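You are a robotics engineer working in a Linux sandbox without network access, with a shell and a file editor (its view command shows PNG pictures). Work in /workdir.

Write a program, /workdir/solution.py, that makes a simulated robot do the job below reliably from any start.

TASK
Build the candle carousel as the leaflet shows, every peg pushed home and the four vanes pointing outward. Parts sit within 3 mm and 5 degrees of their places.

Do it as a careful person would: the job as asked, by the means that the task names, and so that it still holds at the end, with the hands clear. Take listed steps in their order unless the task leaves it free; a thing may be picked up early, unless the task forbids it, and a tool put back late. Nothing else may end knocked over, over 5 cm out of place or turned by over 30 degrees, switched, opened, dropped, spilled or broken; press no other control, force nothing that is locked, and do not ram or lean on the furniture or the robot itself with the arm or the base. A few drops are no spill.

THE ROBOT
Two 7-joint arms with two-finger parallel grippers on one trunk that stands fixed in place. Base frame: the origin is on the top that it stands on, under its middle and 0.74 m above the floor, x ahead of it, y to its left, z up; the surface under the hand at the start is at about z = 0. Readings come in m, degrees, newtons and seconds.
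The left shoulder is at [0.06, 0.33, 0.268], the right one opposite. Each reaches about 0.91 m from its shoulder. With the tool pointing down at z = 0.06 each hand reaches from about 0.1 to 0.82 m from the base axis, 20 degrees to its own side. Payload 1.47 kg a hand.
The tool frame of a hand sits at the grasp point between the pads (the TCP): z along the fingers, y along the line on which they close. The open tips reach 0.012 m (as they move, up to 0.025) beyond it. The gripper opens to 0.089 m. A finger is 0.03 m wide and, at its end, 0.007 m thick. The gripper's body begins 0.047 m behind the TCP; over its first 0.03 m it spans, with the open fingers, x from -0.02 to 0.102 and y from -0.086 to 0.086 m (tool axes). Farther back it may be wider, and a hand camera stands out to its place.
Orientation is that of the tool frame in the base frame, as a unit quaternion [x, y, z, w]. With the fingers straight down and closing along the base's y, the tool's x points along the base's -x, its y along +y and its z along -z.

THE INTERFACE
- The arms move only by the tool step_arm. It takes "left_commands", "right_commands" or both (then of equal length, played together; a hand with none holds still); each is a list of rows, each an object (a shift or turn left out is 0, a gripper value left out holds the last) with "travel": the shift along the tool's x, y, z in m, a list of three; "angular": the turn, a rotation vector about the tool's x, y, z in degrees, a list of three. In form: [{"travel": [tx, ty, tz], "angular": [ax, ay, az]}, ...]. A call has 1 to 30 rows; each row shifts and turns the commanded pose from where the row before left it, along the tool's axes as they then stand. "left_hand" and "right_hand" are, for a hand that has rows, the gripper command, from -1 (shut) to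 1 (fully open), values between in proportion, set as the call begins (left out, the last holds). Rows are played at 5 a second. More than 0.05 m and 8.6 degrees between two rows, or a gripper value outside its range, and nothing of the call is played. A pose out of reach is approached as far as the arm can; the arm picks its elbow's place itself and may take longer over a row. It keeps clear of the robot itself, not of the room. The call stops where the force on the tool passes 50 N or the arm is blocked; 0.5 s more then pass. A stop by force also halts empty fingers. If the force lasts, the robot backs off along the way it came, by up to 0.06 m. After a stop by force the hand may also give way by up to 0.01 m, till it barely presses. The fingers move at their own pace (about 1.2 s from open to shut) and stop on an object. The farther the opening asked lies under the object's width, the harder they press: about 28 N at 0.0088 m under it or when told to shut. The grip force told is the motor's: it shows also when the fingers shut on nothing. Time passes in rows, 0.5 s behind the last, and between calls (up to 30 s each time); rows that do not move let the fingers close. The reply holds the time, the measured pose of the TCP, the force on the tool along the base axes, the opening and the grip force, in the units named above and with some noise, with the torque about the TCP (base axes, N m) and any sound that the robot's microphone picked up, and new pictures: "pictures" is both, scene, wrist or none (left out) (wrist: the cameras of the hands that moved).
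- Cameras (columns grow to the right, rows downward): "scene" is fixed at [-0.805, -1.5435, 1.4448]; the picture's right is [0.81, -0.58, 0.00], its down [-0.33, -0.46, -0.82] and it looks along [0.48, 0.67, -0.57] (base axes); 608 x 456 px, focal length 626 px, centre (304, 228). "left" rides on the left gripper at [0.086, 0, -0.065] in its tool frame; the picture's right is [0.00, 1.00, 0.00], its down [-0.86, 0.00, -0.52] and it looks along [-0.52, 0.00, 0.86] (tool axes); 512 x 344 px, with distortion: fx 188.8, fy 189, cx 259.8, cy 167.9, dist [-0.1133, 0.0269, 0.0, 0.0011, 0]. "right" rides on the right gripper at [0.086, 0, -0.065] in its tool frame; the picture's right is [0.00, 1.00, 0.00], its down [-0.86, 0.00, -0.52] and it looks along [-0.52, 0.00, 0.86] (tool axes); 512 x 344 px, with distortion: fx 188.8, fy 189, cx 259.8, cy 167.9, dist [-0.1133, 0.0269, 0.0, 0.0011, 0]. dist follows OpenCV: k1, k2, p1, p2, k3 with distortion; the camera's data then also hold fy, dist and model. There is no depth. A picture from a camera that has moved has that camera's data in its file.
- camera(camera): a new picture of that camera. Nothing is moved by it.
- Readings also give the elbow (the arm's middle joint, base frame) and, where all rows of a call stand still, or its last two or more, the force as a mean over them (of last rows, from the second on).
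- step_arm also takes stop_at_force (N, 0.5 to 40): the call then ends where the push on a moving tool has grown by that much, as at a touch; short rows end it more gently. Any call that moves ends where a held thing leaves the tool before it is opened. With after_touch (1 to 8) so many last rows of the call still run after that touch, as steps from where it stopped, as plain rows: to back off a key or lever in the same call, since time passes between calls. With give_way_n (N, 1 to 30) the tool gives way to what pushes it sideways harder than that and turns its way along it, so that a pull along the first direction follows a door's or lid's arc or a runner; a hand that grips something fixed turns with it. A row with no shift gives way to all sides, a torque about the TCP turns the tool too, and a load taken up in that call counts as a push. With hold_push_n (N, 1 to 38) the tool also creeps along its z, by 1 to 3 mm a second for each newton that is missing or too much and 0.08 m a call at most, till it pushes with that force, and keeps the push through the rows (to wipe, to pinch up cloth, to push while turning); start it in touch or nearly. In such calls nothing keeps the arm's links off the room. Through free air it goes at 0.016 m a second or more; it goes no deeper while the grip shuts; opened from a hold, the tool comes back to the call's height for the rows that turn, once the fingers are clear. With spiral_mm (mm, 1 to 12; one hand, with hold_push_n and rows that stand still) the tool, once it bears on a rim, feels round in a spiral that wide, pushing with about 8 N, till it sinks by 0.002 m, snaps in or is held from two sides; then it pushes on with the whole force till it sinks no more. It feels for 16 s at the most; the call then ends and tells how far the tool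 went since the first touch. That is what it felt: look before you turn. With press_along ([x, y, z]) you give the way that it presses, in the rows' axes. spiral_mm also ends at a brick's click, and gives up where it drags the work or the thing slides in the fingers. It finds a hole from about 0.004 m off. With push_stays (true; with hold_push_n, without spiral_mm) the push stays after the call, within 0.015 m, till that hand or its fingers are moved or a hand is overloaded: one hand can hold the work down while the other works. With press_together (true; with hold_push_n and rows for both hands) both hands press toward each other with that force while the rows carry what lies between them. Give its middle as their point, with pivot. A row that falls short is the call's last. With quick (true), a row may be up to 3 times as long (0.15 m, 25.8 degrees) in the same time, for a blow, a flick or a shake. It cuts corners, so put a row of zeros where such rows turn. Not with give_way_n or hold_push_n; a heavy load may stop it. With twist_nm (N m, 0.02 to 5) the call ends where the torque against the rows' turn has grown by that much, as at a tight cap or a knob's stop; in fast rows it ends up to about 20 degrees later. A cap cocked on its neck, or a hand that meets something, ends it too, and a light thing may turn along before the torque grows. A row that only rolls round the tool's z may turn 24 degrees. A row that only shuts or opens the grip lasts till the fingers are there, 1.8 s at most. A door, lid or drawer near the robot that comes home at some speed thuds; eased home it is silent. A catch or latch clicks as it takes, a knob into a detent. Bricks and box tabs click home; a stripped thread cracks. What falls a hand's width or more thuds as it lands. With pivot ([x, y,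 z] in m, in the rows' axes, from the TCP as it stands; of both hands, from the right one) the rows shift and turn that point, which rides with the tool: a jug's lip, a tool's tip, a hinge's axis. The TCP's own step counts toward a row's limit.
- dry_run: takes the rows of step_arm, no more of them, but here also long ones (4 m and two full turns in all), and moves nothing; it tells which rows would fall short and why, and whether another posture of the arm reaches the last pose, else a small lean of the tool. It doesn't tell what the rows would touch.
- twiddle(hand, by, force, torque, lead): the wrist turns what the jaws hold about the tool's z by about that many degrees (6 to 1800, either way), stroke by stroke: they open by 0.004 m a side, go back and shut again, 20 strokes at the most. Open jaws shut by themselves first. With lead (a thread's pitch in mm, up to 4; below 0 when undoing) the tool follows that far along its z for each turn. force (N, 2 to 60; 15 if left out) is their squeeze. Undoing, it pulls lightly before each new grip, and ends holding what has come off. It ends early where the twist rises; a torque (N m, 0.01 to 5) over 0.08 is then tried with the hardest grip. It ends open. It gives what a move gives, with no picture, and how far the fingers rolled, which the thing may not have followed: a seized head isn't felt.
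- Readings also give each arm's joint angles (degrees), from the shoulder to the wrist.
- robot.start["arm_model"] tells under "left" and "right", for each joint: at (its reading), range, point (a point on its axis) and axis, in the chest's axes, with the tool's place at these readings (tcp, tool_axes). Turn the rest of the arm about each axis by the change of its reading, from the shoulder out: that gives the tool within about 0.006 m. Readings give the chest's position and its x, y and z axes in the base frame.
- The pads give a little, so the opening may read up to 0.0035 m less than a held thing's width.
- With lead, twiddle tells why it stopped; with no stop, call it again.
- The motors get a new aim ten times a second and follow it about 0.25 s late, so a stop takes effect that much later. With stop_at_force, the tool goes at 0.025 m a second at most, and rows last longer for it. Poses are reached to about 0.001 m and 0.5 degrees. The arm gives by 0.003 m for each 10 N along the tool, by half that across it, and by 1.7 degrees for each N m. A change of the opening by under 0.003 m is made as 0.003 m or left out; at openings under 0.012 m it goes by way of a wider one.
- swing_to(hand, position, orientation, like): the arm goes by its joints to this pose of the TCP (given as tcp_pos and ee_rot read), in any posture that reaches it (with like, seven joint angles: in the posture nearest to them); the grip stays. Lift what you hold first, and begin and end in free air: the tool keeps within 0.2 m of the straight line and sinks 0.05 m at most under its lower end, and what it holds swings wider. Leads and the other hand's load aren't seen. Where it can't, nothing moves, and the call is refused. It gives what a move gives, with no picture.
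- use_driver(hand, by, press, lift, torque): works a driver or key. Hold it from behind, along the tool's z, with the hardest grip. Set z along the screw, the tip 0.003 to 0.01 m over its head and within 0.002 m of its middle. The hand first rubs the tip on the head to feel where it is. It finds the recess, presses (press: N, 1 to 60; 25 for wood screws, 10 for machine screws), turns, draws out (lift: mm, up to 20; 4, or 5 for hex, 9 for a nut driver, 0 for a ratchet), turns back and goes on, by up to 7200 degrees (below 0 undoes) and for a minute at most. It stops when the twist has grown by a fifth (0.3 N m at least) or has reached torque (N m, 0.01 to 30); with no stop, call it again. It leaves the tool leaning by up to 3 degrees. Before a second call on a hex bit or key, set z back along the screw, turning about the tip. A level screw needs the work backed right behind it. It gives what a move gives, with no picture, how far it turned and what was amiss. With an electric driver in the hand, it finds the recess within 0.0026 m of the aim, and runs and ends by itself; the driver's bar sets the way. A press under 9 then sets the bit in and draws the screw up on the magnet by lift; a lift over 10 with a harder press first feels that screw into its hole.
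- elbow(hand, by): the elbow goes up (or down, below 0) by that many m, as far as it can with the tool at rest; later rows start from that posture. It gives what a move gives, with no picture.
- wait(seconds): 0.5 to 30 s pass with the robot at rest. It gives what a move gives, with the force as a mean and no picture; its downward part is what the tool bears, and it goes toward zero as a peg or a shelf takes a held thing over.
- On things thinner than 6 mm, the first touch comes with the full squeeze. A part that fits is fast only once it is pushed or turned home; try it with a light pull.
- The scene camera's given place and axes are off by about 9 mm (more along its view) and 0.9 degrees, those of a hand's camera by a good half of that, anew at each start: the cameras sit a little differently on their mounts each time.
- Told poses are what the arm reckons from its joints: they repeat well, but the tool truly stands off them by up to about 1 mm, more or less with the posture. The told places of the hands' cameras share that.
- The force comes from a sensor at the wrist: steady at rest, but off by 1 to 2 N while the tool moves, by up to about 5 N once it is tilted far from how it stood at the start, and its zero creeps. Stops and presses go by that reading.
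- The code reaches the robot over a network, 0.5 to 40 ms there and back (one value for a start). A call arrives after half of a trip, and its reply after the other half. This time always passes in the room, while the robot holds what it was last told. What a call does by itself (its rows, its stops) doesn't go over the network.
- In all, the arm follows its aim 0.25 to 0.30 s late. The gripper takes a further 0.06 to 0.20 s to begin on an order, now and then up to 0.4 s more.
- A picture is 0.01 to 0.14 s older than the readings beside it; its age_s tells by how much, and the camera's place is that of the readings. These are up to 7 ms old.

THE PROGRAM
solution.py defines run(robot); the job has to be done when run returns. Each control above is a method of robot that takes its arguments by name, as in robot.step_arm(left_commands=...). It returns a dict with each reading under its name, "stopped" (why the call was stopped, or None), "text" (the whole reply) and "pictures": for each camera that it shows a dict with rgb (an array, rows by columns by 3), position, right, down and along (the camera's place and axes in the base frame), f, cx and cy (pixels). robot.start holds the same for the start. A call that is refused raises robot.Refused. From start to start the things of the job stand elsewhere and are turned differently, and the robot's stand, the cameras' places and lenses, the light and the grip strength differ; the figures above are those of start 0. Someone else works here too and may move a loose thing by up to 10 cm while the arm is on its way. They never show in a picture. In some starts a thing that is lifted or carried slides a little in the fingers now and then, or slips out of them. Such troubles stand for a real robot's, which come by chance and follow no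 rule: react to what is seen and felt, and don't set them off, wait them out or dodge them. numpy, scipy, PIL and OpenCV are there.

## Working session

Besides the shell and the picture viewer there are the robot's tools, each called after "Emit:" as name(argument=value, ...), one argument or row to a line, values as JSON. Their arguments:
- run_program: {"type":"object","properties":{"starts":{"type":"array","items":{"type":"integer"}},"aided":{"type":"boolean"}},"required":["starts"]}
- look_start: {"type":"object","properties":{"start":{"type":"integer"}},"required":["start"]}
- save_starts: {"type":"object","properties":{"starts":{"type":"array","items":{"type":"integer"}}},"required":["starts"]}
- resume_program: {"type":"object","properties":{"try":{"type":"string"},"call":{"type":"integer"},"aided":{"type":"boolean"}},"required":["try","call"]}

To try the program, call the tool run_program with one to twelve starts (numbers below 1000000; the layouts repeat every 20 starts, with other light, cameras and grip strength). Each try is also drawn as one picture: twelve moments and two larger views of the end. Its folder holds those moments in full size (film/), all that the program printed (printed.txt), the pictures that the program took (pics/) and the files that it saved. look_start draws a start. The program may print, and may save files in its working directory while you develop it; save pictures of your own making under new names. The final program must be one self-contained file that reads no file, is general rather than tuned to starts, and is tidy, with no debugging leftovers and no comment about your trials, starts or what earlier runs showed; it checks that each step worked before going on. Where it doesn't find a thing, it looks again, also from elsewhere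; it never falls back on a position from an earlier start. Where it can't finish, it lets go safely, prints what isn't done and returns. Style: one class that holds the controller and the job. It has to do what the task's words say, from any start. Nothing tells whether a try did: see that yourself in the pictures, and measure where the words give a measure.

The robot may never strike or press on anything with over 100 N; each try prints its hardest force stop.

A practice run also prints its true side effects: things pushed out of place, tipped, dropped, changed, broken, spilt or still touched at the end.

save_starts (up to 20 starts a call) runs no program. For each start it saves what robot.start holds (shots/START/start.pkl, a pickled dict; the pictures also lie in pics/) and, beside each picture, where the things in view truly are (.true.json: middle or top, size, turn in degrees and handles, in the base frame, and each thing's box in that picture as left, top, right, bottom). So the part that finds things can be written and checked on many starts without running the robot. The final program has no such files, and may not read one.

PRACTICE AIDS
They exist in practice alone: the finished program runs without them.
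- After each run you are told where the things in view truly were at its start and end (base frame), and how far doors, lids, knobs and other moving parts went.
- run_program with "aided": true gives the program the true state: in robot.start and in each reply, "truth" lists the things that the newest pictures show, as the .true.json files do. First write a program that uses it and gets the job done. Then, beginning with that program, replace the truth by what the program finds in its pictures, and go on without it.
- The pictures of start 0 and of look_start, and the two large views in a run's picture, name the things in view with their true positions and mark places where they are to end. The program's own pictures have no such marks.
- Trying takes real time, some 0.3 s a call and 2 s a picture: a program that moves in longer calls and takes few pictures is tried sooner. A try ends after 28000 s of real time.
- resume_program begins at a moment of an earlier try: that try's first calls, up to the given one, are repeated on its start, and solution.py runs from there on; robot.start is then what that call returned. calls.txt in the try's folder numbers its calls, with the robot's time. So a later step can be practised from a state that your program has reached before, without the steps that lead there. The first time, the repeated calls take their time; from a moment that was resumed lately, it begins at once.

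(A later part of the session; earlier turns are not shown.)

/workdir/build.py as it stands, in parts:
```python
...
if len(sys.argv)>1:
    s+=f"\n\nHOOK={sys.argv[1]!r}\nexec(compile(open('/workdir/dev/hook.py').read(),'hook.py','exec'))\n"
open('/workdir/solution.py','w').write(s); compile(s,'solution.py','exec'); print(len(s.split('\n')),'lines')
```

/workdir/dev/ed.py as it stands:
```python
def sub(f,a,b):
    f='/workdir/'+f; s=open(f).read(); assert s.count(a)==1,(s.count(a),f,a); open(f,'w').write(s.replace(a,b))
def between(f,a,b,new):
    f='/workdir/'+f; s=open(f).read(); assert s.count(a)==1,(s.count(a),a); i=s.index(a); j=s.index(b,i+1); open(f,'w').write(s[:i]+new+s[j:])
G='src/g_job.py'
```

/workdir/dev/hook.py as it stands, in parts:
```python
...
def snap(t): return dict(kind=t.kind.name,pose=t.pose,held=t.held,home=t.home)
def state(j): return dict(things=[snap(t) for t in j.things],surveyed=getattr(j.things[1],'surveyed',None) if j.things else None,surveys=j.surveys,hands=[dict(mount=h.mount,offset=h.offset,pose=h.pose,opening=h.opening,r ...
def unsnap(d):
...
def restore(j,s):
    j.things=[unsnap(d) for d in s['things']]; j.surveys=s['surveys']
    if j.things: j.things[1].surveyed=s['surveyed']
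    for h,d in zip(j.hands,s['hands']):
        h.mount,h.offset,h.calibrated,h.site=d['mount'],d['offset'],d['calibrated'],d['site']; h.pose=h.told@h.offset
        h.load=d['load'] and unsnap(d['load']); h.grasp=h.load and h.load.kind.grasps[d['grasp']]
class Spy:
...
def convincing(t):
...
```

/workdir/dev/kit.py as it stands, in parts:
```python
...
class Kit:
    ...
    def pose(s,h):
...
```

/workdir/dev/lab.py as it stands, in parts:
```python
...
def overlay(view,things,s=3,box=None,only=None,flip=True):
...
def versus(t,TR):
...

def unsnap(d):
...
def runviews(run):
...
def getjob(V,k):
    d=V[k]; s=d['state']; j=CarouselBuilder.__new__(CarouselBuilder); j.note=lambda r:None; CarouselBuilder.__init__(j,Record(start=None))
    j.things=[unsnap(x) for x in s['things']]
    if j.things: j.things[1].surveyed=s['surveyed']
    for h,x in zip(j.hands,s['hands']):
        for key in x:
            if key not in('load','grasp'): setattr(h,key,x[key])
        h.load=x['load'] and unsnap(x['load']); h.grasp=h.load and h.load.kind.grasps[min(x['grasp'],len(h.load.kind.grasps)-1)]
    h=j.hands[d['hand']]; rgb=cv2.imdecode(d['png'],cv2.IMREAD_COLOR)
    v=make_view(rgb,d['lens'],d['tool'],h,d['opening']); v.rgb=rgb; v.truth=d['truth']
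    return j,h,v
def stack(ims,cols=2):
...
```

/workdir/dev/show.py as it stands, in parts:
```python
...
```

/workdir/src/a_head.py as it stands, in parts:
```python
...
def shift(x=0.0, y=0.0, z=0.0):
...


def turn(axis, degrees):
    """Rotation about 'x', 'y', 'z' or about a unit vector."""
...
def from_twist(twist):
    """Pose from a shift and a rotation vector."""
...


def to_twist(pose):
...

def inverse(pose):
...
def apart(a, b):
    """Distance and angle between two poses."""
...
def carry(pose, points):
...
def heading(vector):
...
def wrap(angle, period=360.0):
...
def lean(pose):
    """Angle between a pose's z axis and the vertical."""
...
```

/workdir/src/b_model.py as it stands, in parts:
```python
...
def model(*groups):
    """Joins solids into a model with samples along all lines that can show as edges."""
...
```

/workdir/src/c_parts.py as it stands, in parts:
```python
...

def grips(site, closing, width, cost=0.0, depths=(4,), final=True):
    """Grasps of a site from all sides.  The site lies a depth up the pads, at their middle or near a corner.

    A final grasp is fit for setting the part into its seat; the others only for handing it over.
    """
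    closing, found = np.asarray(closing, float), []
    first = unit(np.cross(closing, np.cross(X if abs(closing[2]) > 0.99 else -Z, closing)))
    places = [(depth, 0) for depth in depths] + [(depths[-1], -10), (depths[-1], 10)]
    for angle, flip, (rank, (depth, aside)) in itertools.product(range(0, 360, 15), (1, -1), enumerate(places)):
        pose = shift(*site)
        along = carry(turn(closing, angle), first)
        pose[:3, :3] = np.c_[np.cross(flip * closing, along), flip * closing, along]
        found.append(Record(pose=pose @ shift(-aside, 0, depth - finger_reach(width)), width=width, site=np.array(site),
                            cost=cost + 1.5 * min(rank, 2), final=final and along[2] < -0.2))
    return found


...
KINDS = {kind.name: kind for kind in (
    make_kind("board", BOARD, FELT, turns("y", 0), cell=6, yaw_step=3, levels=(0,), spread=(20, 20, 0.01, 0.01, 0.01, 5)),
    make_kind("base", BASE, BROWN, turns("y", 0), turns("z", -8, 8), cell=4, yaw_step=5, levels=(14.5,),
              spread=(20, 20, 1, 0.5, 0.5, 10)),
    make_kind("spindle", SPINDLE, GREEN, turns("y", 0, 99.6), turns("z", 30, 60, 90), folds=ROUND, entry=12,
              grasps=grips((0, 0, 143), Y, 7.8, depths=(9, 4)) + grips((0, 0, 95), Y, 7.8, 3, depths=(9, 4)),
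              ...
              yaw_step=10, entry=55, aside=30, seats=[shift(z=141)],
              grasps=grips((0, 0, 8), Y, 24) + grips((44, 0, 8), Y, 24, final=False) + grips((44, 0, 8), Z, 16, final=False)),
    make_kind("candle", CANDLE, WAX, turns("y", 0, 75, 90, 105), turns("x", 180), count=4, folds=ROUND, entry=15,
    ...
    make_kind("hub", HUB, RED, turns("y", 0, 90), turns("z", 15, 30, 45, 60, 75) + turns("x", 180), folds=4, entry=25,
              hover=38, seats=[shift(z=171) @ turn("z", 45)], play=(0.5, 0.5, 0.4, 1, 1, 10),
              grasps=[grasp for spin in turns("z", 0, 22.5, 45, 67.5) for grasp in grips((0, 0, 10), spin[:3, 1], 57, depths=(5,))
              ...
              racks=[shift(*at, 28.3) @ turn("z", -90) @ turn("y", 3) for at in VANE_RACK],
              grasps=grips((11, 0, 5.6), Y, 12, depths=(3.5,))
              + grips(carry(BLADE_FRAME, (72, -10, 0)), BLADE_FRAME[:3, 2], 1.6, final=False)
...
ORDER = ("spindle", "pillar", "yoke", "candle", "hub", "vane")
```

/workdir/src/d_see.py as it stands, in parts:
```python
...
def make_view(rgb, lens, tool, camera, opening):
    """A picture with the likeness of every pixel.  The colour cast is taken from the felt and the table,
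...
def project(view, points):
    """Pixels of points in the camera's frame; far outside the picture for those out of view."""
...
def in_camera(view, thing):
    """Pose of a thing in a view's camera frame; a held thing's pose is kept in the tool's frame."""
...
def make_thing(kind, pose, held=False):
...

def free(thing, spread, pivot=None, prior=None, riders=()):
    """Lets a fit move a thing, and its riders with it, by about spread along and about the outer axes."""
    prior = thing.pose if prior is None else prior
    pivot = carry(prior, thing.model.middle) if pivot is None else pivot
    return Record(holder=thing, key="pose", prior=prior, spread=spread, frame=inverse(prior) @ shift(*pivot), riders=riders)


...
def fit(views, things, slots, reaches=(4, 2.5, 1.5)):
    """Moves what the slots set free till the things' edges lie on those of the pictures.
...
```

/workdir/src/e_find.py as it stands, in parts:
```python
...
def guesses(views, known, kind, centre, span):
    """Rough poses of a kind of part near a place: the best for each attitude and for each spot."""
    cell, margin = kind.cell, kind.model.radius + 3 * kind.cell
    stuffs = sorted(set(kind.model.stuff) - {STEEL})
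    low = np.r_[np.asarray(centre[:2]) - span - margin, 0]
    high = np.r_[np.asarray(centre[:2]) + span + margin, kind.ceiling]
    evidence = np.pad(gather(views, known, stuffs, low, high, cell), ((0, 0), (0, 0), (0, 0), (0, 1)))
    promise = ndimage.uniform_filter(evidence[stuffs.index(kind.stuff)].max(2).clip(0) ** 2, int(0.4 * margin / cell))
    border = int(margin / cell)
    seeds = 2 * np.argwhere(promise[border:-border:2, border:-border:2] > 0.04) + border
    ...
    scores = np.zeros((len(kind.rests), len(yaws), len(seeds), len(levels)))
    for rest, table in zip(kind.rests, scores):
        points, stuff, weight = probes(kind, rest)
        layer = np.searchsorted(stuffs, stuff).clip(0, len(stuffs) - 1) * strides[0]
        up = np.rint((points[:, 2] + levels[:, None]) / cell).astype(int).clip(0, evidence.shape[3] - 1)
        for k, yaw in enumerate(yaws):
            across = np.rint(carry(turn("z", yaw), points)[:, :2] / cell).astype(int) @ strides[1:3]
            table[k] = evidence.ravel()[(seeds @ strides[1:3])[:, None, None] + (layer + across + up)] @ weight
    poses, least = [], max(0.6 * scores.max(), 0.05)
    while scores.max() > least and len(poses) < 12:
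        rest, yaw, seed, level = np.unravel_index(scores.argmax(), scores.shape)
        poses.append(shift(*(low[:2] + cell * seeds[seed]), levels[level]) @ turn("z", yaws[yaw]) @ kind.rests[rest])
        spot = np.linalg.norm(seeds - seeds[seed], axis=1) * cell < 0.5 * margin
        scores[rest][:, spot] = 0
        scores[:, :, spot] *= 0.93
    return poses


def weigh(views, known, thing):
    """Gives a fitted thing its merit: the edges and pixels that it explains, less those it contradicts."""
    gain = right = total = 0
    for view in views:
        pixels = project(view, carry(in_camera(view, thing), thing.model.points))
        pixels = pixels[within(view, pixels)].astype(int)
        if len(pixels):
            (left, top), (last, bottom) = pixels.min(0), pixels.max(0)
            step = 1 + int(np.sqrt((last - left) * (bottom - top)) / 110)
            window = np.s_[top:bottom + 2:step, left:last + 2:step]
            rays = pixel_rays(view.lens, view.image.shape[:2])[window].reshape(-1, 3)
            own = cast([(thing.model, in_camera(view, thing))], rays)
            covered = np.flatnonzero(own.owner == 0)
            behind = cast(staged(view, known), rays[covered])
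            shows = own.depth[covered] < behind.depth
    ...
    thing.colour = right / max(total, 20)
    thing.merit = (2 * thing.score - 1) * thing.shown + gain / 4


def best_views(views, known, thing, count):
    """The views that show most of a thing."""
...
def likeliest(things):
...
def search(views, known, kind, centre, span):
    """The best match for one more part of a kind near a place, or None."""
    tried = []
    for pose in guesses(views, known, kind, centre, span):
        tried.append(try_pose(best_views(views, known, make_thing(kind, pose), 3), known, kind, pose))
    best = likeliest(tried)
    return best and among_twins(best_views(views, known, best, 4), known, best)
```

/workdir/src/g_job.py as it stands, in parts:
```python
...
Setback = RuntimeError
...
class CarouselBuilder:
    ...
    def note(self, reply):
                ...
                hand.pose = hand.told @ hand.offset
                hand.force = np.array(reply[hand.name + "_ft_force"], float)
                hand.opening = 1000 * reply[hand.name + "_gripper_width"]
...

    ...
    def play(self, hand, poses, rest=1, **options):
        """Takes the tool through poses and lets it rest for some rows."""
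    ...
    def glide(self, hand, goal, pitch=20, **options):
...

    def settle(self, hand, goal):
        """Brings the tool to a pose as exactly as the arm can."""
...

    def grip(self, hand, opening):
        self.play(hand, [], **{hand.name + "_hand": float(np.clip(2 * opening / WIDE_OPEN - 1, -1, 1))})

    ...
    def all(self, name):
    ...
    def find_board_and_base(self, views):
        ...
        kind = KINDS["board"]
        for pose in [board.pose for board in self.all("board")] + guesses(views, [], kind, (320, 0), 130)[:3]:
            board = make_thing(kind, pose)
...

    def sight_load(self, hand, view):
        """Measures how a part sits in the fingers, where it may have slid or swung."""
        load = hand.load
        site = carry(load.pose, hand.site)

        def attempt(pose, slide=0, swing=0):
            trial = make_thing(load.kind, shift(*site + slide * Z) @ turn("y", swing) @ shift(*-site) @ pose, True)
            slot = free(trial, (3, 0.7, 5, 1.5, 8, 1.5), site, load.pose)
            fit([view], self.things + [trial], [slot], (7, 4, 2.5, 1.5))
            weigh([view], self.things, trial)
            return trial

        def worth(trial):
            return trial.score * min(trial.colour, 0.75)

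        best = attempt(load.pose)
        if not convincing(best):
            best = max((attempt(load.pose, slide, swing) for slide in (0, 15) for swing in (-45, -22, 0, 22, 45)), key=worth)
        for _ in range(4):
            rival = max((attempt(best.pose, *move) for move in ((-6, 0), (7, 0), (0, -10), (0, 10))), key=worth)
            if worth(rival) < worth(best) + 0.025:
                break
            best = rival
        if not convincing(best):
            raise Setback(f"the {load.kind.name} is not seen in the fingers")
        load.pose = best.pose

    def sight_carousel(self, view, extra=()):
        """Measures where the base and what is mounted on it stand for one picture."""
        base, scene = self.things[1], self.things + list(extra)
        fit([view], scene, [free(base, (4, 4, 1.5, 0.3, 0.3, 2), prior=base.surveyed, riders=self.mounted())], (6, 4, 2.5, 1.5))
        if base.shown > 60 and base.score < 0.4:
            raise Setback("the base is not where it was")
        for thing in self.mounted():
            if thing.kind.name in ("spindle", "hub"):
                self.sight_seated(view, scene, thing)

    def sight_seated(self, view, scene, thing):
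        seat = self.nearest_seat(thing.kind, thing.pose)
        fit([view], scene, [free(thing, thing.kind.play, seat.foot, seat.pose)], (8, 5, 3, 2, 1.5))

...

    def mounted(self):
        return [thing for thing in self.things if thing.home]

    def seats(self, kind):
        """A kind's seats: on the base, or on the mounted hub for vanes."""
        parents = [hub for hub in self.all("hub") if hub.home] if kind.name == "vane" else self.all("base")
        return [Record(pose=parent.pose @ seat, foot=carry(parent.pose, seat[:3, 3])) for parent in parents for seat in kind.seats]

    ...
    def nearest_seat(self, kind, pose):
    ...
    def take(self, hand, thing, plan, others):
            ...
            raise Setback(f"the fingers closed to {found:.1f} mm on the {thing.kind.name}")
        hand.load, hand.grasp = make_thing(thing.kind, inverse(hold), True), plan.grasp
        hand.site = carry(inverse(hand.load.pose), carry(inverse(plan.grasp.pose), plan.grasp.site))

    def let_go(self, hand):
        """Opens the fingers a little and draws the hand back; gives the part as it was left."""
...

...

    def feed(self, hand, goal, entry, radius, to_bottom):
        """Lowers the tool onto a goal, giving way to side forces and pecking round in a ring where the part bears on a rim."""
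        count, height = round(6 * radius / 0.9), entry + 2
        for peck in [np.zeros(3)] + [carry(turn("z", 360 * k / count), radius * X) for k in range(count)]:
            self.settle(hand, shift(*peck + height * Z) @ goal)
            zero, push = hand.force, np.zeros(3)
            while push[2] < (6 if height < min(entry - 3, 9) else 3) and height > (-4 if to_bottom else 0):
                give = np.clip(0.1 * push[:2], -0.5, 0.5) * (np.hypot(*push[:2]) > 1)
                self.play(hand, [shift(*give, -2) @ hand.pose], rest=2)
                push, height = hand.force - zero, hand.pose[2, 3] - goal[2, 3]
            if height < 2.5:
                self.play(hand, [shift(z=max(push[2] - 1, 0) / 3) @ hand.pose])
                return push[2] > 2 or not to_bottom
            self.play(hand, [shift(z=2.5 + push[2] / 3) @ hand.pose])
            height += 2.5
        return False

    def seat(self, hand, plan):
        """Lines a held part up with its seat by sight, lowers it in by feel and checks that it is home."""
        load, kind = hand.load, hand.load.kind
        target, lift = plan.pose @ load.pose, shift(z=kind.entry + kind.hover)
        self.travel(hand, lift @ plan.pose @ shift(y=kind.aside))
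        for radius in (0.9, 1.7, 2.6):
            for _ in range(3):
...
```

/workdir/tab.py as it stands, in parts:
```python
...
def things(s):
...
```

```bash
cd /workdir && cat > dev/m1.py <<'EOF'
from ed import *
C='src/c_parts.py'; D='src/d_see.py'
# C: peg-side grasps
sub(C,'def grips(site, closing, width, cost=0.0, depths=(4,), final=True):','def grips(site, closing, width, cost=0.0, depths=(4,), final=(1, -1)):')
sub(C,"""    A final grasp is fit for setting the part into its seat; the others only for handing it over.
""","""    A final grasp is fit for setting the part into its seat, the others only for handing it over; final lists
    the ways round in which the hand may stand for that.
""")
sub(C,'final=final and along[2] < -0.2','final=flip in final and along[2] < -0.2')
s=open('/workdir/'+C).read().replace('final=False','final=()'); open('/workdir/'+C,'w').write(s)
sub(C,'grips((11, 0, 5.6), Y, 12, depths=(3.5,))','grips((11, 0, 5.6), Y, 12, depths=(3.5,), final=(1,))')
sub(D,'def free(thing, spread, pivot=None, prior=None, riders=()):','def free(thing, spread, pivot=None, prior=None, riders=(), axes=np.eye(4)):')
sub(D,'frame=inverse(prior) @ shift(*pivot), riders=riders)','frame=inverse(prior) @ shift(*pivot) @ axes,\n                  riders=riders)')
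sub(G,'hand.force = np.array(reply[hand.name + "_ft_force"], float)','hand.force = np.array(reply.get(hand.name + "_mean force", reply[hand.name + "_ft_force"]), float)')
between(G,'    def settle(self','    def grip(self','''    def settle(self, hand, goal, tip=np.zeros(3)):
        """Brings the tool to a pose as exactly as the arm can, above all a point that rides with it.

        The arm moves by whole millimetres, so a point close under the tool is aimed more finely by tilting.
        """
        if (apart(hand.pose, goal) > (2, 0.6)).any():
            self.glide(hand, goal, 10, rest=2)
        for _ in range(7):
            miss, lever = carry(goal, tip) - carry(hand.pose, tip), hand.pose[:3, :3] @ tip
            if max(np.hypot(*miss[:2]), abs(miss[2])) > 0.7:
                step = shift(*0.7 * miss) @ hand.pose
            elif np.hypot(*miss[:2]) > 0.22 and -70 < lever[2] < -20:
                tilt = np.degrees(np.cross(Z, miss) / lever[2])
                step = hand.pose @ turn(tilt @ hand.pose[:3, :3], 0.7)
            else:
                break
            self.play(hand, [step], rest=2)

''')
between(G,'    def sight_load(','    def sight_seated(','''    def sight_load(self, hand, view):
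        """Measures how a part sits in the fingers: as it was gripped, unless it is seen to have slid down or swung."""
        load, site = hand.load, carry(hand.gripped, hand.site)
        downward = turn("y", heading(-hand.pose[2, 2::-2]))

        def attempt(pose, slide=0, swing=0, spread=(0.8, 0.5, 6, 1, 6, 1), reaches=(7, 4, 2.5, 1.5)):
            moved = shift(*site + slide * downward[:3, 2]) @ turn("y", swing) @ shift(*-site) @ pose
            trial = make_thing(load.kind, moved, True)
            fit([view], self.things + [trial], [free(trial, spread, site, hand.gripped, axes=downward)], reaches)
            weigh([view], self.things, trial)
            return trial

        def worth(trial):
            return trial.score * min(trial.colour, 0.75)

        steady = attempt(hand.gripped, spread=(0.3, 0.3, 0.6, 0.4, 0.5, 0.5), reaches=(3, 2, 1.5))
        best = attempt(hand.gripped)
        if not convincing(best):
            best = max((attempt(hand.gripped, slide, swing) for slide in (0, 15) for swing in (-45, -22, 0, 22, 45)), key=worth)
        for _ in range(4):
            rival = max((attempt(best.pose, *move) for move in ((-6, 0), (7, 0), (0, -10), (0, 10))), key=worth)
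            if worth(rival) < worth(best) + 0.025:
                break
            best = rival
        if convincing(steady) and worth(steady) > worth(best) - 0.06:
            load.pose = steady.pose
        elif convincing(best):
            load.pose = hand.gripped = best.pose
        else:
            raise Setback(f"the {load.kind.name} is not seen in the fingers")

    def sight_carousel(self, view, extra=()):
        """Measures where the base, the spindle and the rotor stand for one picture."""
        base, scene, mounted = self.things[1], self.things + list(extra), self.mounted()
        tower = [(thing, inverse(base.pose) @ thing.pose) for thing in mounted if thing.kind.name != "candle"]
        fit([view], scene, [free(base, (4, 4, 1, 0.3, 0.3, 2), prior=base.surveyed, riders=self.mounted("candle"))],
            (6, 4, 2.5, 1.5))
        if base.shown > 60 and base.score < 0.4:
            raise Setback("the base is not where it was")
        for thing, place in tower:
            thing.pose = base.pose @ place
        for spindle in self.mounted("spindle"):
            self.sight_seated(view, scene, spindle)
        for hub in self.mounted("hub"):
            seat = self.nearest_seat(hub.kind, hub.pose)
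            fit([view], scene, [free(hub, hub.kind.play, prior=seat.pose, riders=self.mounted("vane"))], (8, 5, 3, 2, 1.5))

''')
sub(C,'play=(0.5, 0.5, 0.4, 1, 1, 10)','play=(4, 4, 0.5, 1, 1, 10)')
sub(G,'''    def mounted(self):
        return [thing for thing in self.things if thing.home]
''','''    def mounted(self, *names):
        return [thing for thing in self.things if thing.home and thing.kind.name in (names or ORDER)]
''')
sub(G,'''parents = [hub for hub in self.all("hub") if hub.home] if''','''parents = self.mounted("hub") if''')
sub(G,'''        hand.load, hand.grasp = make_thing(thing.kind, inverse(hold), True), plan.grasp
        hand.site = carry(inverse(hand.load.pose), carry(inverse(plan.grasp.pose), plan.grasp.site))
''','''        hand.gripped = shift(y=-(inverse(hold) - hand.gripped)[1, 3]) @ hand.gripped
''') if 0 else None
between(G,'    def feed(','    def seat(','''    def feed(self, hand, goal, entry, radius, to_bottom):
        """Lowers a held part by feel till it is well engaged; where it bears on a rim, pecks round in a ring."""
        lowest = carry(goal @ hand.load.pose, hand.load.model.points)
        tip = carry(inverse(goal), lowest[lowest[:, 2] < lowest[:, 2].min() + 0.7].mean(0))
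        ring = sorted(np.arange(0, 360, 360 / round(10 * radius + 0.01)) if radius else (), key=lambda angle: abs(wrap(angle, 180)))
        height = entry + 1.5
        for peck in [np.zeros(3)] + [carry(turn("z", heading(goal[:3, 0]) + angle), radius * X) for angle in ring]:
            self.settle(hand, shift(*peck + height * Z) @ goal, tip)
            zero, push, side = hand.force, np.zeros(3), 0
            while height > (-4 if to_bottom else 0) and push[2] < min((1.2 if height > entry - 2 else 3) + side, 6):
                step = 1 if min(abs(height - entry), height) < 2.6 else 2
                self.play(hand, [shift(*np.clip(0.2 * push[:2], -0.6, 0.6) * (side > 1), -step) @ hand.pose], rest=2)
                push, height = hand.force - zero, (carry(hand.pose, tip) - carry(goal, tip))[2]
                side = np.hypot(*push[:2])
            if height < min(entry - 3, 11):
                self.play(hand, [shift(z=max(push[2] - 1, 0) / 3) @ hand.pose])
                return push[2] > 2 or not to_bottom
            self.play(hand, [shift(z=2 + push[2] / 3) @ hand.pose])
            height += 2
        return False

''')
sub(G,'for radius in (0.9, 1.7, 2.6):','for radius in (0.6, 1.2, 1.9):')
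EOF
cd dev && python3 m1.py && cd .. && grep -n "hand.site\|hand.load, hand.grasp" src/g_job.py
```

```text
237:        load, site = hand.load, carry(hand.gripped, hand.site)
439:        hand.load, hand.grasp = make_thing(thing.kind, inverse(hold), True), plan.grasp
440:        hand.site = carry(inverse(hand.load.pose), carry(inverse(plan.grasp.pose), plan.grasp.site))
561:        seating = wanted and self.plan_seating(hand, hand.load, hand.grasp)
564:        taking = wanted and self.plan_taking_over(hand.load, hand.grasp)
```

```bash
cd /workdir && cat > dev/m2.py <<'EOF'
from ed import *
between(G,'        hand.load, hand.grasp = make_thing(thing.kind, inverse(hold), True), plan.grasp','    def let_go(','''        hand.gripped = from_twist(to_twist(inverse(hand.pose) @ plan.pose) * (1, 0, 1, 0, 1, 0)) @ inverse(hold)
        hand.load, hand.grasp = make_thing(thing.kind, hand.gripped, True), plan.grasp
        hand.site = carry(hold @ inverse(plan.grasp.pose), plan.grasp.site)

''')
sub(G,'spread=(0.3, 0.3, 0.6, 0.4, 0.5, 0.5)','spread=(0.5, 0.3, 0.7, 0.4, 0.5, 0.5)')
H='dev/hook.py'
sub(H,"site=getattr(h,'site',None),","site=getattr(h,'site',None),gripped=getattr(h,'gripped',None),")
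sub(H,"h.pose=h.told@h.offset\n","h.pose=h.told@h.offset; h.gripped=d.get('gripped',d['load'] and d['load']['pose'])\n")
sub('dev/lab.py',"        h.load=x['load'] and unsnap(x['load']); h.grasp","        h.gripped=x.get('gripped',x['load'] and x['load']['pose']); h.load=x['load'] and unsnap(x['load']); h.grasp")
EOF
cd dev && python3 m2.py && cat > l1.py <<'EOF'
# replay sight_load on all held views of runs
from lab import *
for run in sys.argv[1:]:
    V=runviews(run); g=None; last=None
    for k,d in enumerate(V):
        s=d['state']['hands'][d['hand']]
        if not s['load']: g=None; continue
        j,h,v=getjob(V,k)
        if g is not None: h.gripped=g
        g0=h.gripped; t0=time.time()
        try: j.sight_load(h,v)
        except Setback as e: print(k,e); continue
        g=h.gripped; t=make_thing(h.load.kind,h.pose@h.load.pose); t.score=t.shown=0
        site=carry(g0,h.site)
        print(run,k,versus(t,[x for x in d['truth'] if 'centre' in x])[:-12],'%.1f'%lean(t.pose),'moved',to_twist(shift(*-site)@h.load.pose@inverse(g0)@shift(*site)).round(1),'SLIP'*(g is not g0))
EOF
timeout 500 python3 l1.py 016_start15 016_start3 016_start10 2>&1 | cut -c1-170 | grep -v "yoke\|hub"; python3 -c "
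import pickle;V=pickle.load(open('/workdir/runs/016_start15/views.pkl','rb'))[0];print(V[50]['truth'][-1])"
```

```text
016_start15 9 spindle [370. 164. 163.] err [ 0.3 -1.4  1.1] yaw -90/-90 tilt 1/0 0.6 moved [-0.   0.5 -0.3 -0.1  0.2  0.1] 
016_start15 10 spindle [326.  25. 143.] err [-0.1 -1.2  1.1] yaw -119/-120 tilt 0/1 0.3 moved [ 0.   0.5 -0.3 -0.1  0.2  0. ] 
016_start15 13 pillar [364. 239. 143.] err [ 0.  -1.4  1.1] yaw 0/-90 tilt 0/0 0.1 moved [-0.3  0.4 -0.5 -0.  -0.   0. ] 
016_start15 14 pillar [325.  74. 123.] err [ 0.2 -1.   0.4] yaw 135/45 tilt 0/0 0.4 moved [-0.1  0.4 -0.3  0.1  0.  -0. ] 
016_start15 17 pillar [365. 293. 143.] err [ 0.8 -1.7  0.8] yaw -0/-90 tilt 0/0 0.5 moved [-0.2  0.4 -0.3 -0.  -0.3  0. ] 
016_start15 18 pillar [326. -26. 125.] err [-0.7 -1.6  1.3] yaw -75/-165 tilt 0/0 0.2 moved [-0.2  0.3 -0.3 -0.  -0.2  0. ] 
016_start15 25 candle [281. 298. 110.] err [ 0.5 -1.6  0.4] yaw 0/-90 tilt 0/0 0.2 moved [-0.1  0.2 -0.2 -0.3 -0.   0.1] 
016_start15 26 candle [271. -21.  93.] err [-0.4 -0.8 -0.2] yaw 120/30 tilt 2/2 2.3 moved [ 0.   0.2 -0.  -0.2  0.   0. ] 
016_start15 27 candle [274. -20.  92.] err [-0.2 -0.9 -0.3] yaw 120/30 tilt 2/2 2.2 moved [ 0.   0.2  0.  -0.1  0.   0. ] 
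016_start15 30 candle [280. 254. 111.] err [ 1.2 -0.9  1.8] yaw -0/-90 tilt 0/0 0.4 moved [-0.3  0.3 -0.4 -0.3 -0.1  0.1] 
016_start15 31 candle [272.  67.  94.] err [-0.9 -1.3  2. ] yaw 120/30 tilt 3/3 3.4 moved [-0.2  0.2 -0.3 -0.3 -0.1  0.1] 
016_start15 34 candle [280. 209. 111.] err [ 1.2 -1.   0.9] yaw -0/-90 tilt 0/0 0.5 moved [-0.  -0.  -0.2  0.1  0.1 -0. ] 
016_start15 35 candle [376.  67.  93.] err [ 0.9 -1.5  1.8] yaw -60/-150 tilt 2/2 2.2 moved [ 0.1  0.1  0.  -0.   0.1  0. ] 
016_start15 38 candle [281. 165. 111.] err [ 1.2 -0.3  1.8] yaw 0/-90 tilt 0/0 0.2 moved [-0.2  0.1 -0.2 -0.  -0.1  0. ] 
016_start15 39 candle [378. -20.  94.] err [ 0.9 -1.3  1.7] yaw -45/-135 tilt 2/3 2.4 moved [-0.1  0.1 -0.1 -0.1 -0.1  0. ] 
016_start15 46 vane [ 326. -202.   90.] err [0.8 0.7 2.5] yaw -90/-90 tilt 7/6 7.0 moved [ 0.1  0.  -3.5  0.   2.1  0.1] SLIP
016_start15 47 vane [284. -18. 232.] err [2.8 0.5 2.8] yaw -136/-135 tilt 0/1 0.4 moved [-0.   0.  -0.1 -0.  -0.1  0.1] 
016_start15 50 vane [ 386. -203.   89.] err [ 1.4 -0.3  2.4] yaw -90/-90 tilt 6/5 6.2 moved [ 0.2  0.  -2.9  0.   1.3 -0. ] SLIP
016_start15 51 vane [370. -21. 231.] err [ 0.3 -0.4  1.7] yaw -45/-45 tilt 1/1 0.7 moved [-0.  -0.  -0.1  0.  -0.   0. ] 
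016_start15 54 vane [ 446. -203.   89.] err [1.1 0.3 2.2] yaw -90/-90 tilt 7/6 7.0 moved [ 0.1 -0.  -3.8  0.1  2.2  0. ] SLIP
016_start15 55 vane [285.  67. 233.] err [ 2.2 -1.9  3.4] yaw 134/134 tilt 0/2 0.5 moved [-0.  0. -0. -0.  0.  0.] 
016_start15 58 vane [ 217. -227.   78.] err [ 1.6 -1.5  1.6] yaw 170/171 tilt 34/33 33.9 moved [-0.2  0.3 -0.1 -0.   0.3  0.1] 
016_start15 59 vane [371.  68. 232.] err [ 0.1 -1.3  1.8] yaw 46/47 tilt 1/2 1.3 moved [-0.1  0.3 -0.1  0.   0.1  0.2] 
016_start15 60 vane [370.  66. 231.] err [-0.2 -0.9  1.5] yaw 44/45 tilt 1/1 1.0 moved [-0.2  0.3 -0.1  0.   0.2  0.2] 
016_start15 61 vane [370.  66. 231.] err [-0.3 -1.1  1.8] yaw 44/44 tilt 2/2 1.5 moved [-0.2  0.3 -0.1  0.   0.2  0.2] 
016_start15 62 vane [371.  64. 231.] err [-0.2 -1.   1.9] yaw 42/43 tilt 1/1 0.6 moved [-0.1  0.3 -0.1  0.   0.1  0.2] 
016_start3 9 spindle [319. 114. 147.] err [-0.5 -1.1  1.8] yaw -90/-90 tilt 0/0 0.4 moved [ 0.   0.3 15.3  0.3 -0.4 -0.1] SLIP
016_start3 10 spindle [275. -26. 141.] err [-0.4 -0.6  1.9] yaw -120/-120 tilt 0/0 0.3 moved [ 0.1  0.   0.  -0.   0.   0. ] 
016_start3 13 pillar [314. 188. 143.] err [ 0.1 -2.2  1.3] yaw -0/-90 tilt 1/0 0.5 moved [-0.2  0.2  0.1  0.3 -0.3 -0.1] 
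016_start3 14 pillar [274.  24. 124.] err [-0.2  0.5  1.6] yaw 150/60 tilt 0/0 0.4 moved [-0.1  0.3 -0.1  0.2 -0.2 -0.1] 
016_start3 17 pillar [315. 243. 144.] err [ 0.1 -0.8  1.8] yaw -0/-90 tilt 1/0 0.9 moved [-0.3  0.3 -0.9 -0.2 -0.1  0. ] 
016_start3 18 pillar [274. -77. 125.] err [-0.8 -1.7  1.6] yaw -60/-150 tilt 0/0 0.5 moved [-0.4  0.2 -0.9 -0.2 -0.3  0. ] 
016_start3 25 candle [230. 250. 111.] err [-0.2  0.6  1.3] yaw -0/-90 tilt 0/1 0.1 moved [-0.  -0.  -0.1  0.2  0.  -0. ] 
016_start3 26 candle [222. -69.  93.] err [-1.1  0.1  1.1] yaw 120/30 tilt 3/3 2.7 moved [ 0.  -0.  -0.   0.1  0.  -0. ] 
016_start3 29 candle [230. 206. 111.] err [ 0.1 -0.5  1.1] yaw -0/-90 tilt 0/0 0.3 moved [-0.3  0.3 -0.5 -0.4 -0.1  0.1] 
016_start3 30 candle [222.  19.  94.] err [-1.1  0.1  1.6] yaw 119/29 tilt 3/3 2.9 moved [-0.2  0.2 -0.4 -0.3 -0.1  0.1] 
016_start3 31 candle [226.  19.  92.] err [-1.5  0.1  1.2] yaw 119/29 tilt 4/4 4.0 moved [-0.3  0.2 -0.4 -0.3 -0.1  0.1] 
016_start3 32 candle [226.  19.  91.] err [-0.5  0.   0.9] yaw 119/30 tilt 4/5 4.4 moved [-0.1  0.2 -0.2 -0.3 -0.1  0.1] 
016_start3 33 candle [226.  19.  92.] err [-0.6 -0.3  1.5] yaw 120/31 tilt 5/5 4.7 moved [ 0.   0.1 -0.1 -0.2  0.   0.1] 
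016_start3 34 candle [229.  18.  91.] err [-0.7 -0.6  1.1] yaw 119/30 tilt 5/6 5.0 moved [ 0.   0.1 -0.1 -0.2  0.   0.1] 
016_start3 39 candle [235. 432. 360.] err [ 2.6 -3.1  4.8] yaw -111/163 tilt 13/19 13.3 moved [-0.1 -0.  -0.8  0.1  3.6 -0. ] SLIP
016_start3 40 candle [226.  16.  94.] err [-6.2  0.   4.1] yaw 119/31 tilt 1/6 1.1 moved [-0. -0.  0. -0. -0.  0.] 
016_start3 41 candle [227.  19.  94.] err [-6.4 -0.4  3.9] yaw 119/31 tilt 2/8 1.6 moved [ 0.2  0.1  0.3 -0.1  0.1  0. ] 
016_start3 42 candle [227.  18.  94.] err [-5.6  0.1  3.4] yaw 119/31 tilt 1/9 1.0 moved [ 0.3  0.   0.4  0.   0.2 -0. ] 
016_start10 9 spindle [369. 164. 162.] err [ 0.3 -0.6  0.9] yaw -90/-90 tilt 1/0 0.5 moved [ 0.   0.4 -0.2 -0.   0.4  0. ] 
016_start10 10 spindle [326.  24. 143.] err [-0.  -0.7  1. ] yaw -120/-120 tilt 1/1 0.5 moved [ 0.   0.4 -0.2  0.   0.4  0. ] 
016_start10 13 pillar [365. 238. 143.] err [-0.  -1.5  1.3] yaw 0/-90 tilt 0/0 0.4 moved [-0.5  0.4 -0.7  0.3 -0.2 -0.1] 
016_start10 14 pillar [325.  74. 123.] err [ 0.  -0.4  0.2] yaw 135/45 tilt 1/1 0.9 moved [-0.2  0.3  0.1  0.1 -0.4 -0. ] 
016_start10 17 pillar [365. 295. 142.] err [-0.4 -0.4 -0.2] yaw -0/-90 tilt 0/0 0.3 moved [-0.2  0.3 -0.3 -0.1 -0.   0. ] 
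016_start10 18 pillar [327. -26. 123.] err [ 0.6  0.6 -0.3] yaw -105/165 tilt 1/1 0.9 moved [-0.2  0.3 -0.3 -0.1 -0.1  0. ] 
016_start10 25 candle [280. 298. 109.] err [-0.2 -1.8  0.4] yaw 0/-90 tilt 0/0 0.2 moved [-0.   0.2  0.  -0.2  0.   0.1] 
016_start10 26 candle [274. -20.  93.] err [ 0.5 -1.1  1.6] yaw 120/32 tilt 0/2 0.3 moved [-0.5  0.1 -0.5 -0.2 -0.3  0. ] 
016_start10 27 candle [274. -20.  93.] err [ 0.7 -1.   1.4] yaw 120/32 tilt 2/0 2.1 moved [-0.5  0.1 -0.6 -0.2 -0.3  0. ] 
016_start10 30 candle [281. 255. 110.] err [-0.3 -0.4  0.6] yaw -0/-90 tilt 0/0 0.3 moved [-0.3  0.1 -0.3 -0.2 -0.2  0. ] 
016_start10 31 candle [272.  67.  93.] err [ 0.3 -0.5 -0. ] yaw 120/30 tilt 1/1 1.4 moved [-0.4  0.1 -0.3 -0.2 -0.2  0. ] 
016_start10 34 candle [280. 210. 110.] err [ 0.4 -0.4  1.4] yaw 0/-88 tilt 0/0 0.4 moved [-0.   0.1  0.  -0.1 -0.   0. ] 
016_start10 35 candle [378.  69.  94.] err [ 0.9 -1.   1.6] yaw -60/-148 tilt 2/1 1.6 moved [ 0.   0.1  0.1 -0.1  0.   0. ] 
016_start10 38 candle [279. 164. 110.] err [ 0.5 -0.9  0.9] yaw 0/-90 tilt 0/1 0.5 moved [-0.1 -0.  -0.1  0.  -0.  -0. ] 
016_start10 39 candle [378. -19.  94.] err [ 0.4 -0.2  1.1] yaw -45/-135 tilt 1/1 0.8 moved [-0.   0.1 -0.1 -0.   0.   0. ] 
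016_start10 47 vane [ 327. -204.   90.] err [1.4 0.4 2.1] yaw -90/-90 tilt 7/6 6.7 moved [ 0.2  0.2 -3.3 -0.2  1.   0.2] SLIP
016_start10 48 vane [285. -19. 235.] err [ 1.8 -0.2  8.6] yaw -135/-135 tilt 2/3 2.1 moved [ 0.   0.1 -1.3 -0.1 -2.3  0.2] SLIP
016_start10 49 vane [285. -19. 232.] err [2.6 0.6 2.1] yaw -135/-135 tilt 1/1 0.6 moved [ 0.1  0.1  2.5 -0.1  6.3  0. ] SLIP
016_start10 52 vane [ 386. -204.   89.] err [ 1.4 -0.1  1.3] yaw -91/-90 tilt 7/6 6.7 moved [ 0.2  0.3 -3.1 -0.3  1.1  0.2] SLIP
016_start10 53 vane [369. -22. 231.] err [0.4 0.2 1.7] yaw -45/-45 tilt 1/1 0.8 moved [-0.  0. -0. -0.  0.  0.] 
016_start10 56 vane [ 446. -203.   90.] err [1.  0.6 2.2] yaw -90/-90 tilt 7/6 7.4 moved [ 0.1  0.3 -2.8 -0.3  2.   0.2] SLIP
016_start10 57 vane [284.  65. 232.] err [ 2.1 -2.3  2. ] yaw 135/135 tilt 0/1 0.2 moved [-0.1  0.1 -0.1 -0.   0.1 -0. ] 
016_start10 58 vane [282.  64. 232.] err [ 2.4 -1.9  2.6] yaw 136/136 tilt 1/2 0.7 moved [-0.1  0.1 -0.1 -0.1  0.1  0. ] 
{'name': 'parts board', 'centre': [0.34, 0.025, 0.014], 'size': [0.66, 0.3, 0.027], 'yaw': -90.0, 'tilt': 0, 'foot_top_z': [0.0, 0.027]}
```

```bash
cd /workdir/dev && timeout 300 python3 s2.py 016_start7 2>&1 | cut -c1-150
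```

```text
g 120.0 90.0 vane [ 201. -211.   24.] err [-0.6 -0.9  9.5] yaw 118/-63 tilt 92/15 sc 0.32 n 188 c 0.90 m 152
g 120.0 90.0 vane [ 202. -211.   24.] err [-0.2 -0.8  9.4] yaw 119/-63 tilt 93/15 sc 0.31 n 191 c 0.90 m 148
g 120.0 90.0 vane [ 208. -207.   22.] err [5.7 3.  7.4] yaw 119/-63 tilt 89/15 sc 0.29 n 200 c 0.88 m 117
g 15.0 148.0 vane [ 427. -390.   47.] err [ -18.2 -187.1   18.7] yaw 21/-90 tilt 139/3 sc 0.40 n 175 c 0.73 m 85
g 120.0 90.0 vane [ 206. -209.   23.] err [3.7 1.2 7.7] yaw 114/-63 tilt 89/15 sc 0.37 n 164 c 0.91 m 154
g -75.0 150.0 vane [ 208. -257.   11.] err [  6.1 -46.8  -3.5] yaw -80/-63 tilt 134/15 sc 0.35 n 79 c 0.81 m 30
g 0.0 148.0 vane [ 433. -382.   59.] err [ -12.5 -178.7   30.9] yaw 3/-90 tilt 137/3 sc 0.42 n 156 c 0.72 m 97
g -75.0 30.0 vane [ 199. -202.   23.] err [-3.4  8.   7.9] yaw -73/-63 tilt 28/15 sc 0.26 n 175 c 0.80 m 45
g 15.0 32.0 vane [ 433. -381.   46.] err [ -12.  -177.5   18.2] yaw 27/-90 tilt 40/3 sc 0.40 n 170 c 0.73 m 84
g -165.0 12.0 vane [126. 443.  53.] err [-76.5 653.1  38.4] yaw -161/-63 tilt 14/15 sc 0.39 n 161 c 0.68 m 79
t vane [ 205. -209.   22.] err [3.4 0.9 6.7] yaw 115/-63 tilt 89/15 sc 0.33 n 217 c 0.87 m 169
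t vane [ 206. -209.   19.] err [3.5 1.2 4. ] yaw 115/-63 tilt 62/15 sc 0.27 n 241 c 0.78 m 103
t vane [ 205. -209.   19.] err [3.2 1.3 3.9] yaw 117/-63 tilt 48/15 sc 0.25 n 276 c 0.69 m 17
t vane [ 204. -209.   24.] err [1.8 1.2 8.7] yaw 119/-63 tilt 17/15 sc 0.19 n 323 c 0.57 m -182
t vane [ 206. -208.   25.] err [4.2 1.7 9.5] yaw 118/-63 tilt 48/15 sc 0.24 n 276 c 0.71 m 27
t vane [ 207. -209.   28.] err [ 5.   1.  13.1] yaw 117/-63 tilt 72/15 sc 0.30 n 234 c 0.80 m 113
t vane [ 207. -209.   25.] err [4.6 0.9 9.8] yaw 115/-63 tilt 84/15 sc 0.28 n 233 c 0.80 m 87
t vane [ 206. -208.   23.] err [3.9 1.8 8.4] yaw 119/-63 tilt 112/15 sc 0.24 n 271 c 0.69 m -6
t vane [ 205. -210.   24.] err [2.7 0.3 8.8] yaw 121/-63 tilt 127/15 sc 0.22 n 305 c 0.66 m -43
t vane [ 206. -209.   24.] err [4.2 0.8 8.8] yaw 117/-63 tilt 172/15 sc 0.16 n 306 c 0.57 m -188
t vane [ 206. -209.   20.] err [4.2 1.1 4.6] yaw 113/-63 tilt 133/15 sc 0.26 n 239 c 0.82 m 134
t vane [ 203. -209.   18.] err [1.5 0.7 2.9] yaw 118/-63 tilt 115/15 sc 0.37 n 206 c 0.82 m 187
6.433087587356567
```

View /workdir/pics/a.png

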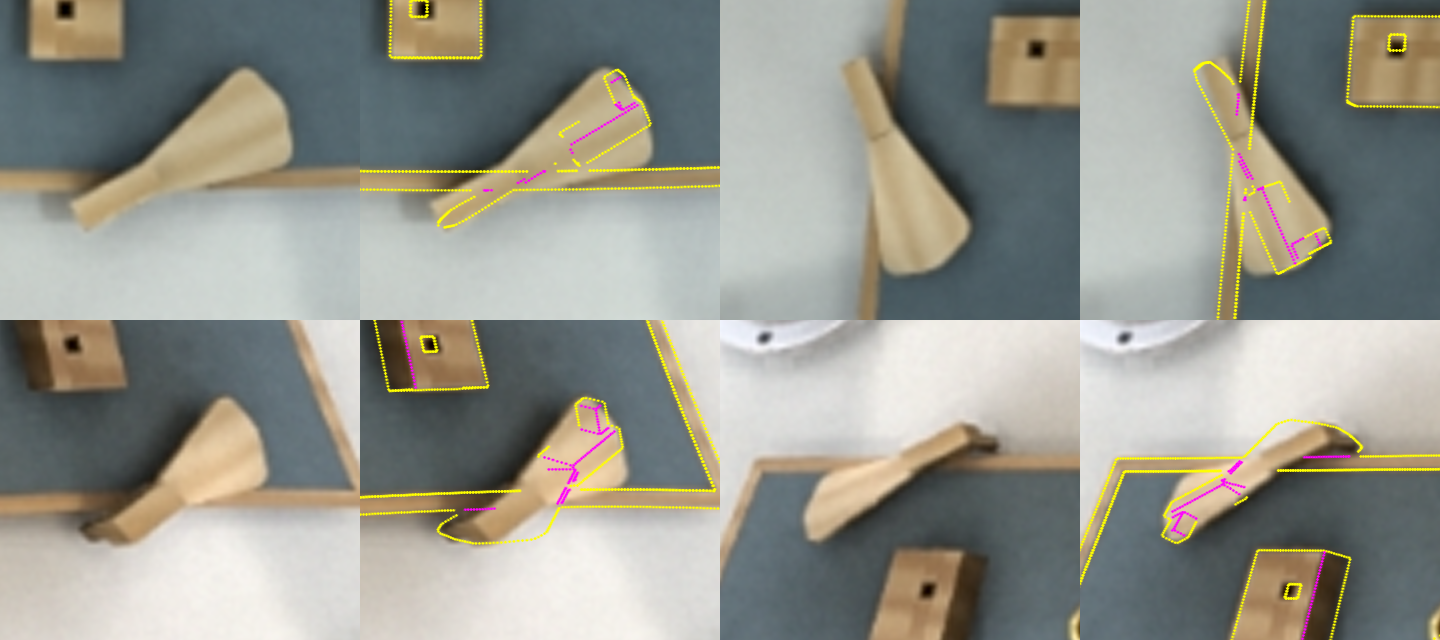

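```bash
cd /workdir/dev && cat > m3.py <<'EOF'
from ed import *
E='src/e_find.py'
sub(E,'"""Rough poses of a kind of part near a place: the best for each attitude and for each spot."""','"""Rough poses of a kind of part near a place, in a list for each promising spot, the best first."""')
between(E,'    poses, least = [], max','def weigh(','''    spots, least = [], max(0.55 * scores.max(), 0.05)
    while scores.max() > least and len(spots) < 5:
        near = np.flatnonzero(np.linalg.norm(seeds - seeds[scores.max((0, 1, 3)).argmax()], axis=1) * cell < 0.5 * margin)
        local, poses = scores[:, :, near], []
        while local.max() > least and len(poses) < 60:
            rest, yaw, seed, level = np.unravel_index(local.argmax(), local.shape)
            poses.append(shift(*(low[:2] + cell * seeds[near[seed]]), levels[level]) @ turn("z", yaws[yaw]) @ kind.rests[rest])
            local[rest, np.abs(wrap(yaws - yaws[yaw])) < 100] = 0
        scores[:, :, near] = 0
        spots.append(poses)
    return spots


''')
sub(E,'"""Gives a fitted thing its merit: the edges and pixels that it explains, less those it contradicts."""','"""Notes how well a thing\'s colours match, and gives the pixels that it explains, less those it contradicts."""')
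sub(E,'    thing.merit = (2 * thing.score - 1) * thing.shown + gain / 4\n','    return gain\n')
sub(E,'    weigh(views, known, thing)\n    return thing','    thing.merit = (2 * thing.score - 1) * thing.shown + weigh(views, known, thing) / 4\n    return thing')
between(E,'    for pose in guesses(views, known, kind, centre, span):','    best = likeliest(tried)','''    for poses in guesses(views, known, kind, centre, span):
        some = best_views(views, known, make_thing(kind, poses[0]), 4)
        poses.sort(key=lambda pose: -weigh(some, known, make_thing(kind, pose)))
        tried += [try_pose(some, known, kind, pose) for pose in poses[:3]]
''')
sub(G,'guesses(views, [], kind, (320, 0), 130)[:3]','sum(guesses(views, [], kind, (320, 0), 130), [])[:3]')
EOF
python3 m3.py; cat > s2.py <<'EOF'
# search for the loose vane in the first survey
from lab import *
V=runviews(sys.argv[1]); j=getjob(V,8)[0]; views=[]
for k in range(8):
    d=V[k]; rgb=cv2.imdecode(d['png'],1); v=make_view(rgb,d['lens'],d['tool'],j.hands[d['hand']],d['opening']); v.rgb=rgb; views.append(v)
TR=[x for d in V[:8] for x in d['truth'] if 'centre' in x]; kind=KINDS['vane']; board=j.things[0]
known=[t for t in j.things if t.kind is not kind or abs(lean(t.pose)-3)<3 and t.pose[2,3]>25]
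_tp=try_pose
def try_pose(*a,**k):
    t=_tp(*a,**k); print('%.1f'%(time.time()-t0),'g',heading(a[3][:3,0]).round(),lean(a[3]).round(),versus(t,TR),'c %.2f m %.0f'%(t.colour,t.merit)); return t
t0=time.time()
b=search(views,known,kind,board.pose[:3,3]-(80,0,0),np.array([240,420])); ims=[]
for v in best_views(views,known,b,4):
    c=project(v,carry(in_camera(v,b),b.model.middle)); box=(max(c[0]-45,0),max(c[1]-40,0),c[0]+45,c[1]+40); ims+=[overlay(v,[],4,box),overlay(v,known+[b],4,box)]
stack(ims,4)
EOF
timeout 300 python3 s2.py 016_start7 2>&1 | cut -c1-150; cat s1.py; ls ../runs/012_start100; python3 -c "
import pickle;L=pickle.load(open('/workdir/runs/012_start100/log.pkl','rb'));print(len(L),L[0].keys(),[ (p.get('cam'),p.get('tag')) for p in L])"
```

```text
from lab import *
MO=pickle.load(open('mounts.pkl','rb'))
for r in list(MO)[int(sys.argv[1]):int(sys.argv[2])]:
    L=load(r); TR=truths(L); cams={'left':camrec(),'right':camrec()}; V=[raw_view(p,cams[p['cam']]) for p in L[:8]]; print('==',r)
    t0=time.time()
    board=make_thing(KINDS['board'],guesses(V,[],KINDS['board'],(320,0),np.array([120,120]))[0]); T=[board]
    fit(V,T,[free(board,board.kind.spread)]+[free_mount(c) for c in cams.values()],(14,10,7,5,3,2))
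    def look(n,c=board.pose[:3,3]-[50,0,0],s=np.array([220,400])):
        t0=time.time(); t=search(V,T,KINDS[n],c,s)
        if t is None: print(n,None); return
        T.append(t); print(versus(t,TR),'m %.0f c %.2f t %.1f'%(t.merit,t.colour,time.time()-t0),flush=True); return t
    base=look('base')
    fit(V,T,[free(board,board.kind.spread),free(base,base.kind.spread)]+[free_mount(c) for c in cams.values()]+[free_view(v) for v in V],(3,2,1.5))
    need=dict(hub=1,yoke=1,candle=4,spindle=1,vane=4,pillar=2)
    for n in need:
        o=[]
        for p in KINDS[n].racks:
            t=make_thing(KINDS[n],board.pose@p); t=try_pose(best_views(V,T,t,4),T,KINDS[n],t.pose,(3,2,1.5),(1,1,1,2,2,3)); ok=t.score>.4 and t.colour>.55
            o.append('%s%.2f/%.2f'%('' if ok else 'NO',t.score,t.colour))
            if ok: T.append(t); need[n]-=1
        if o: print('rack',n,*o)
        for _ in range(need[n]): look(n)
    pickle.dump((T,cams),open(f'/tmp/T{r}.pkl','wb'))
calls.txt
film
film.png
log.pkl
pics
printed.txt
solution.py
11 dict_keys(['position', 'right', 'down', 'along', 'f', 'cx', 'cy', 'fy', 'dist', 'model', 'age_s', 'rgb', 'cam', 'tag', 'tcp', 'R', 'width', 'truth', 'text']) [('left', 's'), ('left', 's'), ('left', 's'), ('left', 's'), ('right', 's'), ('right', 's'), ('right', 's'), ('right', 's'), ('right', 'v'), ('right', 'v'), ('right', 'v')]
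```

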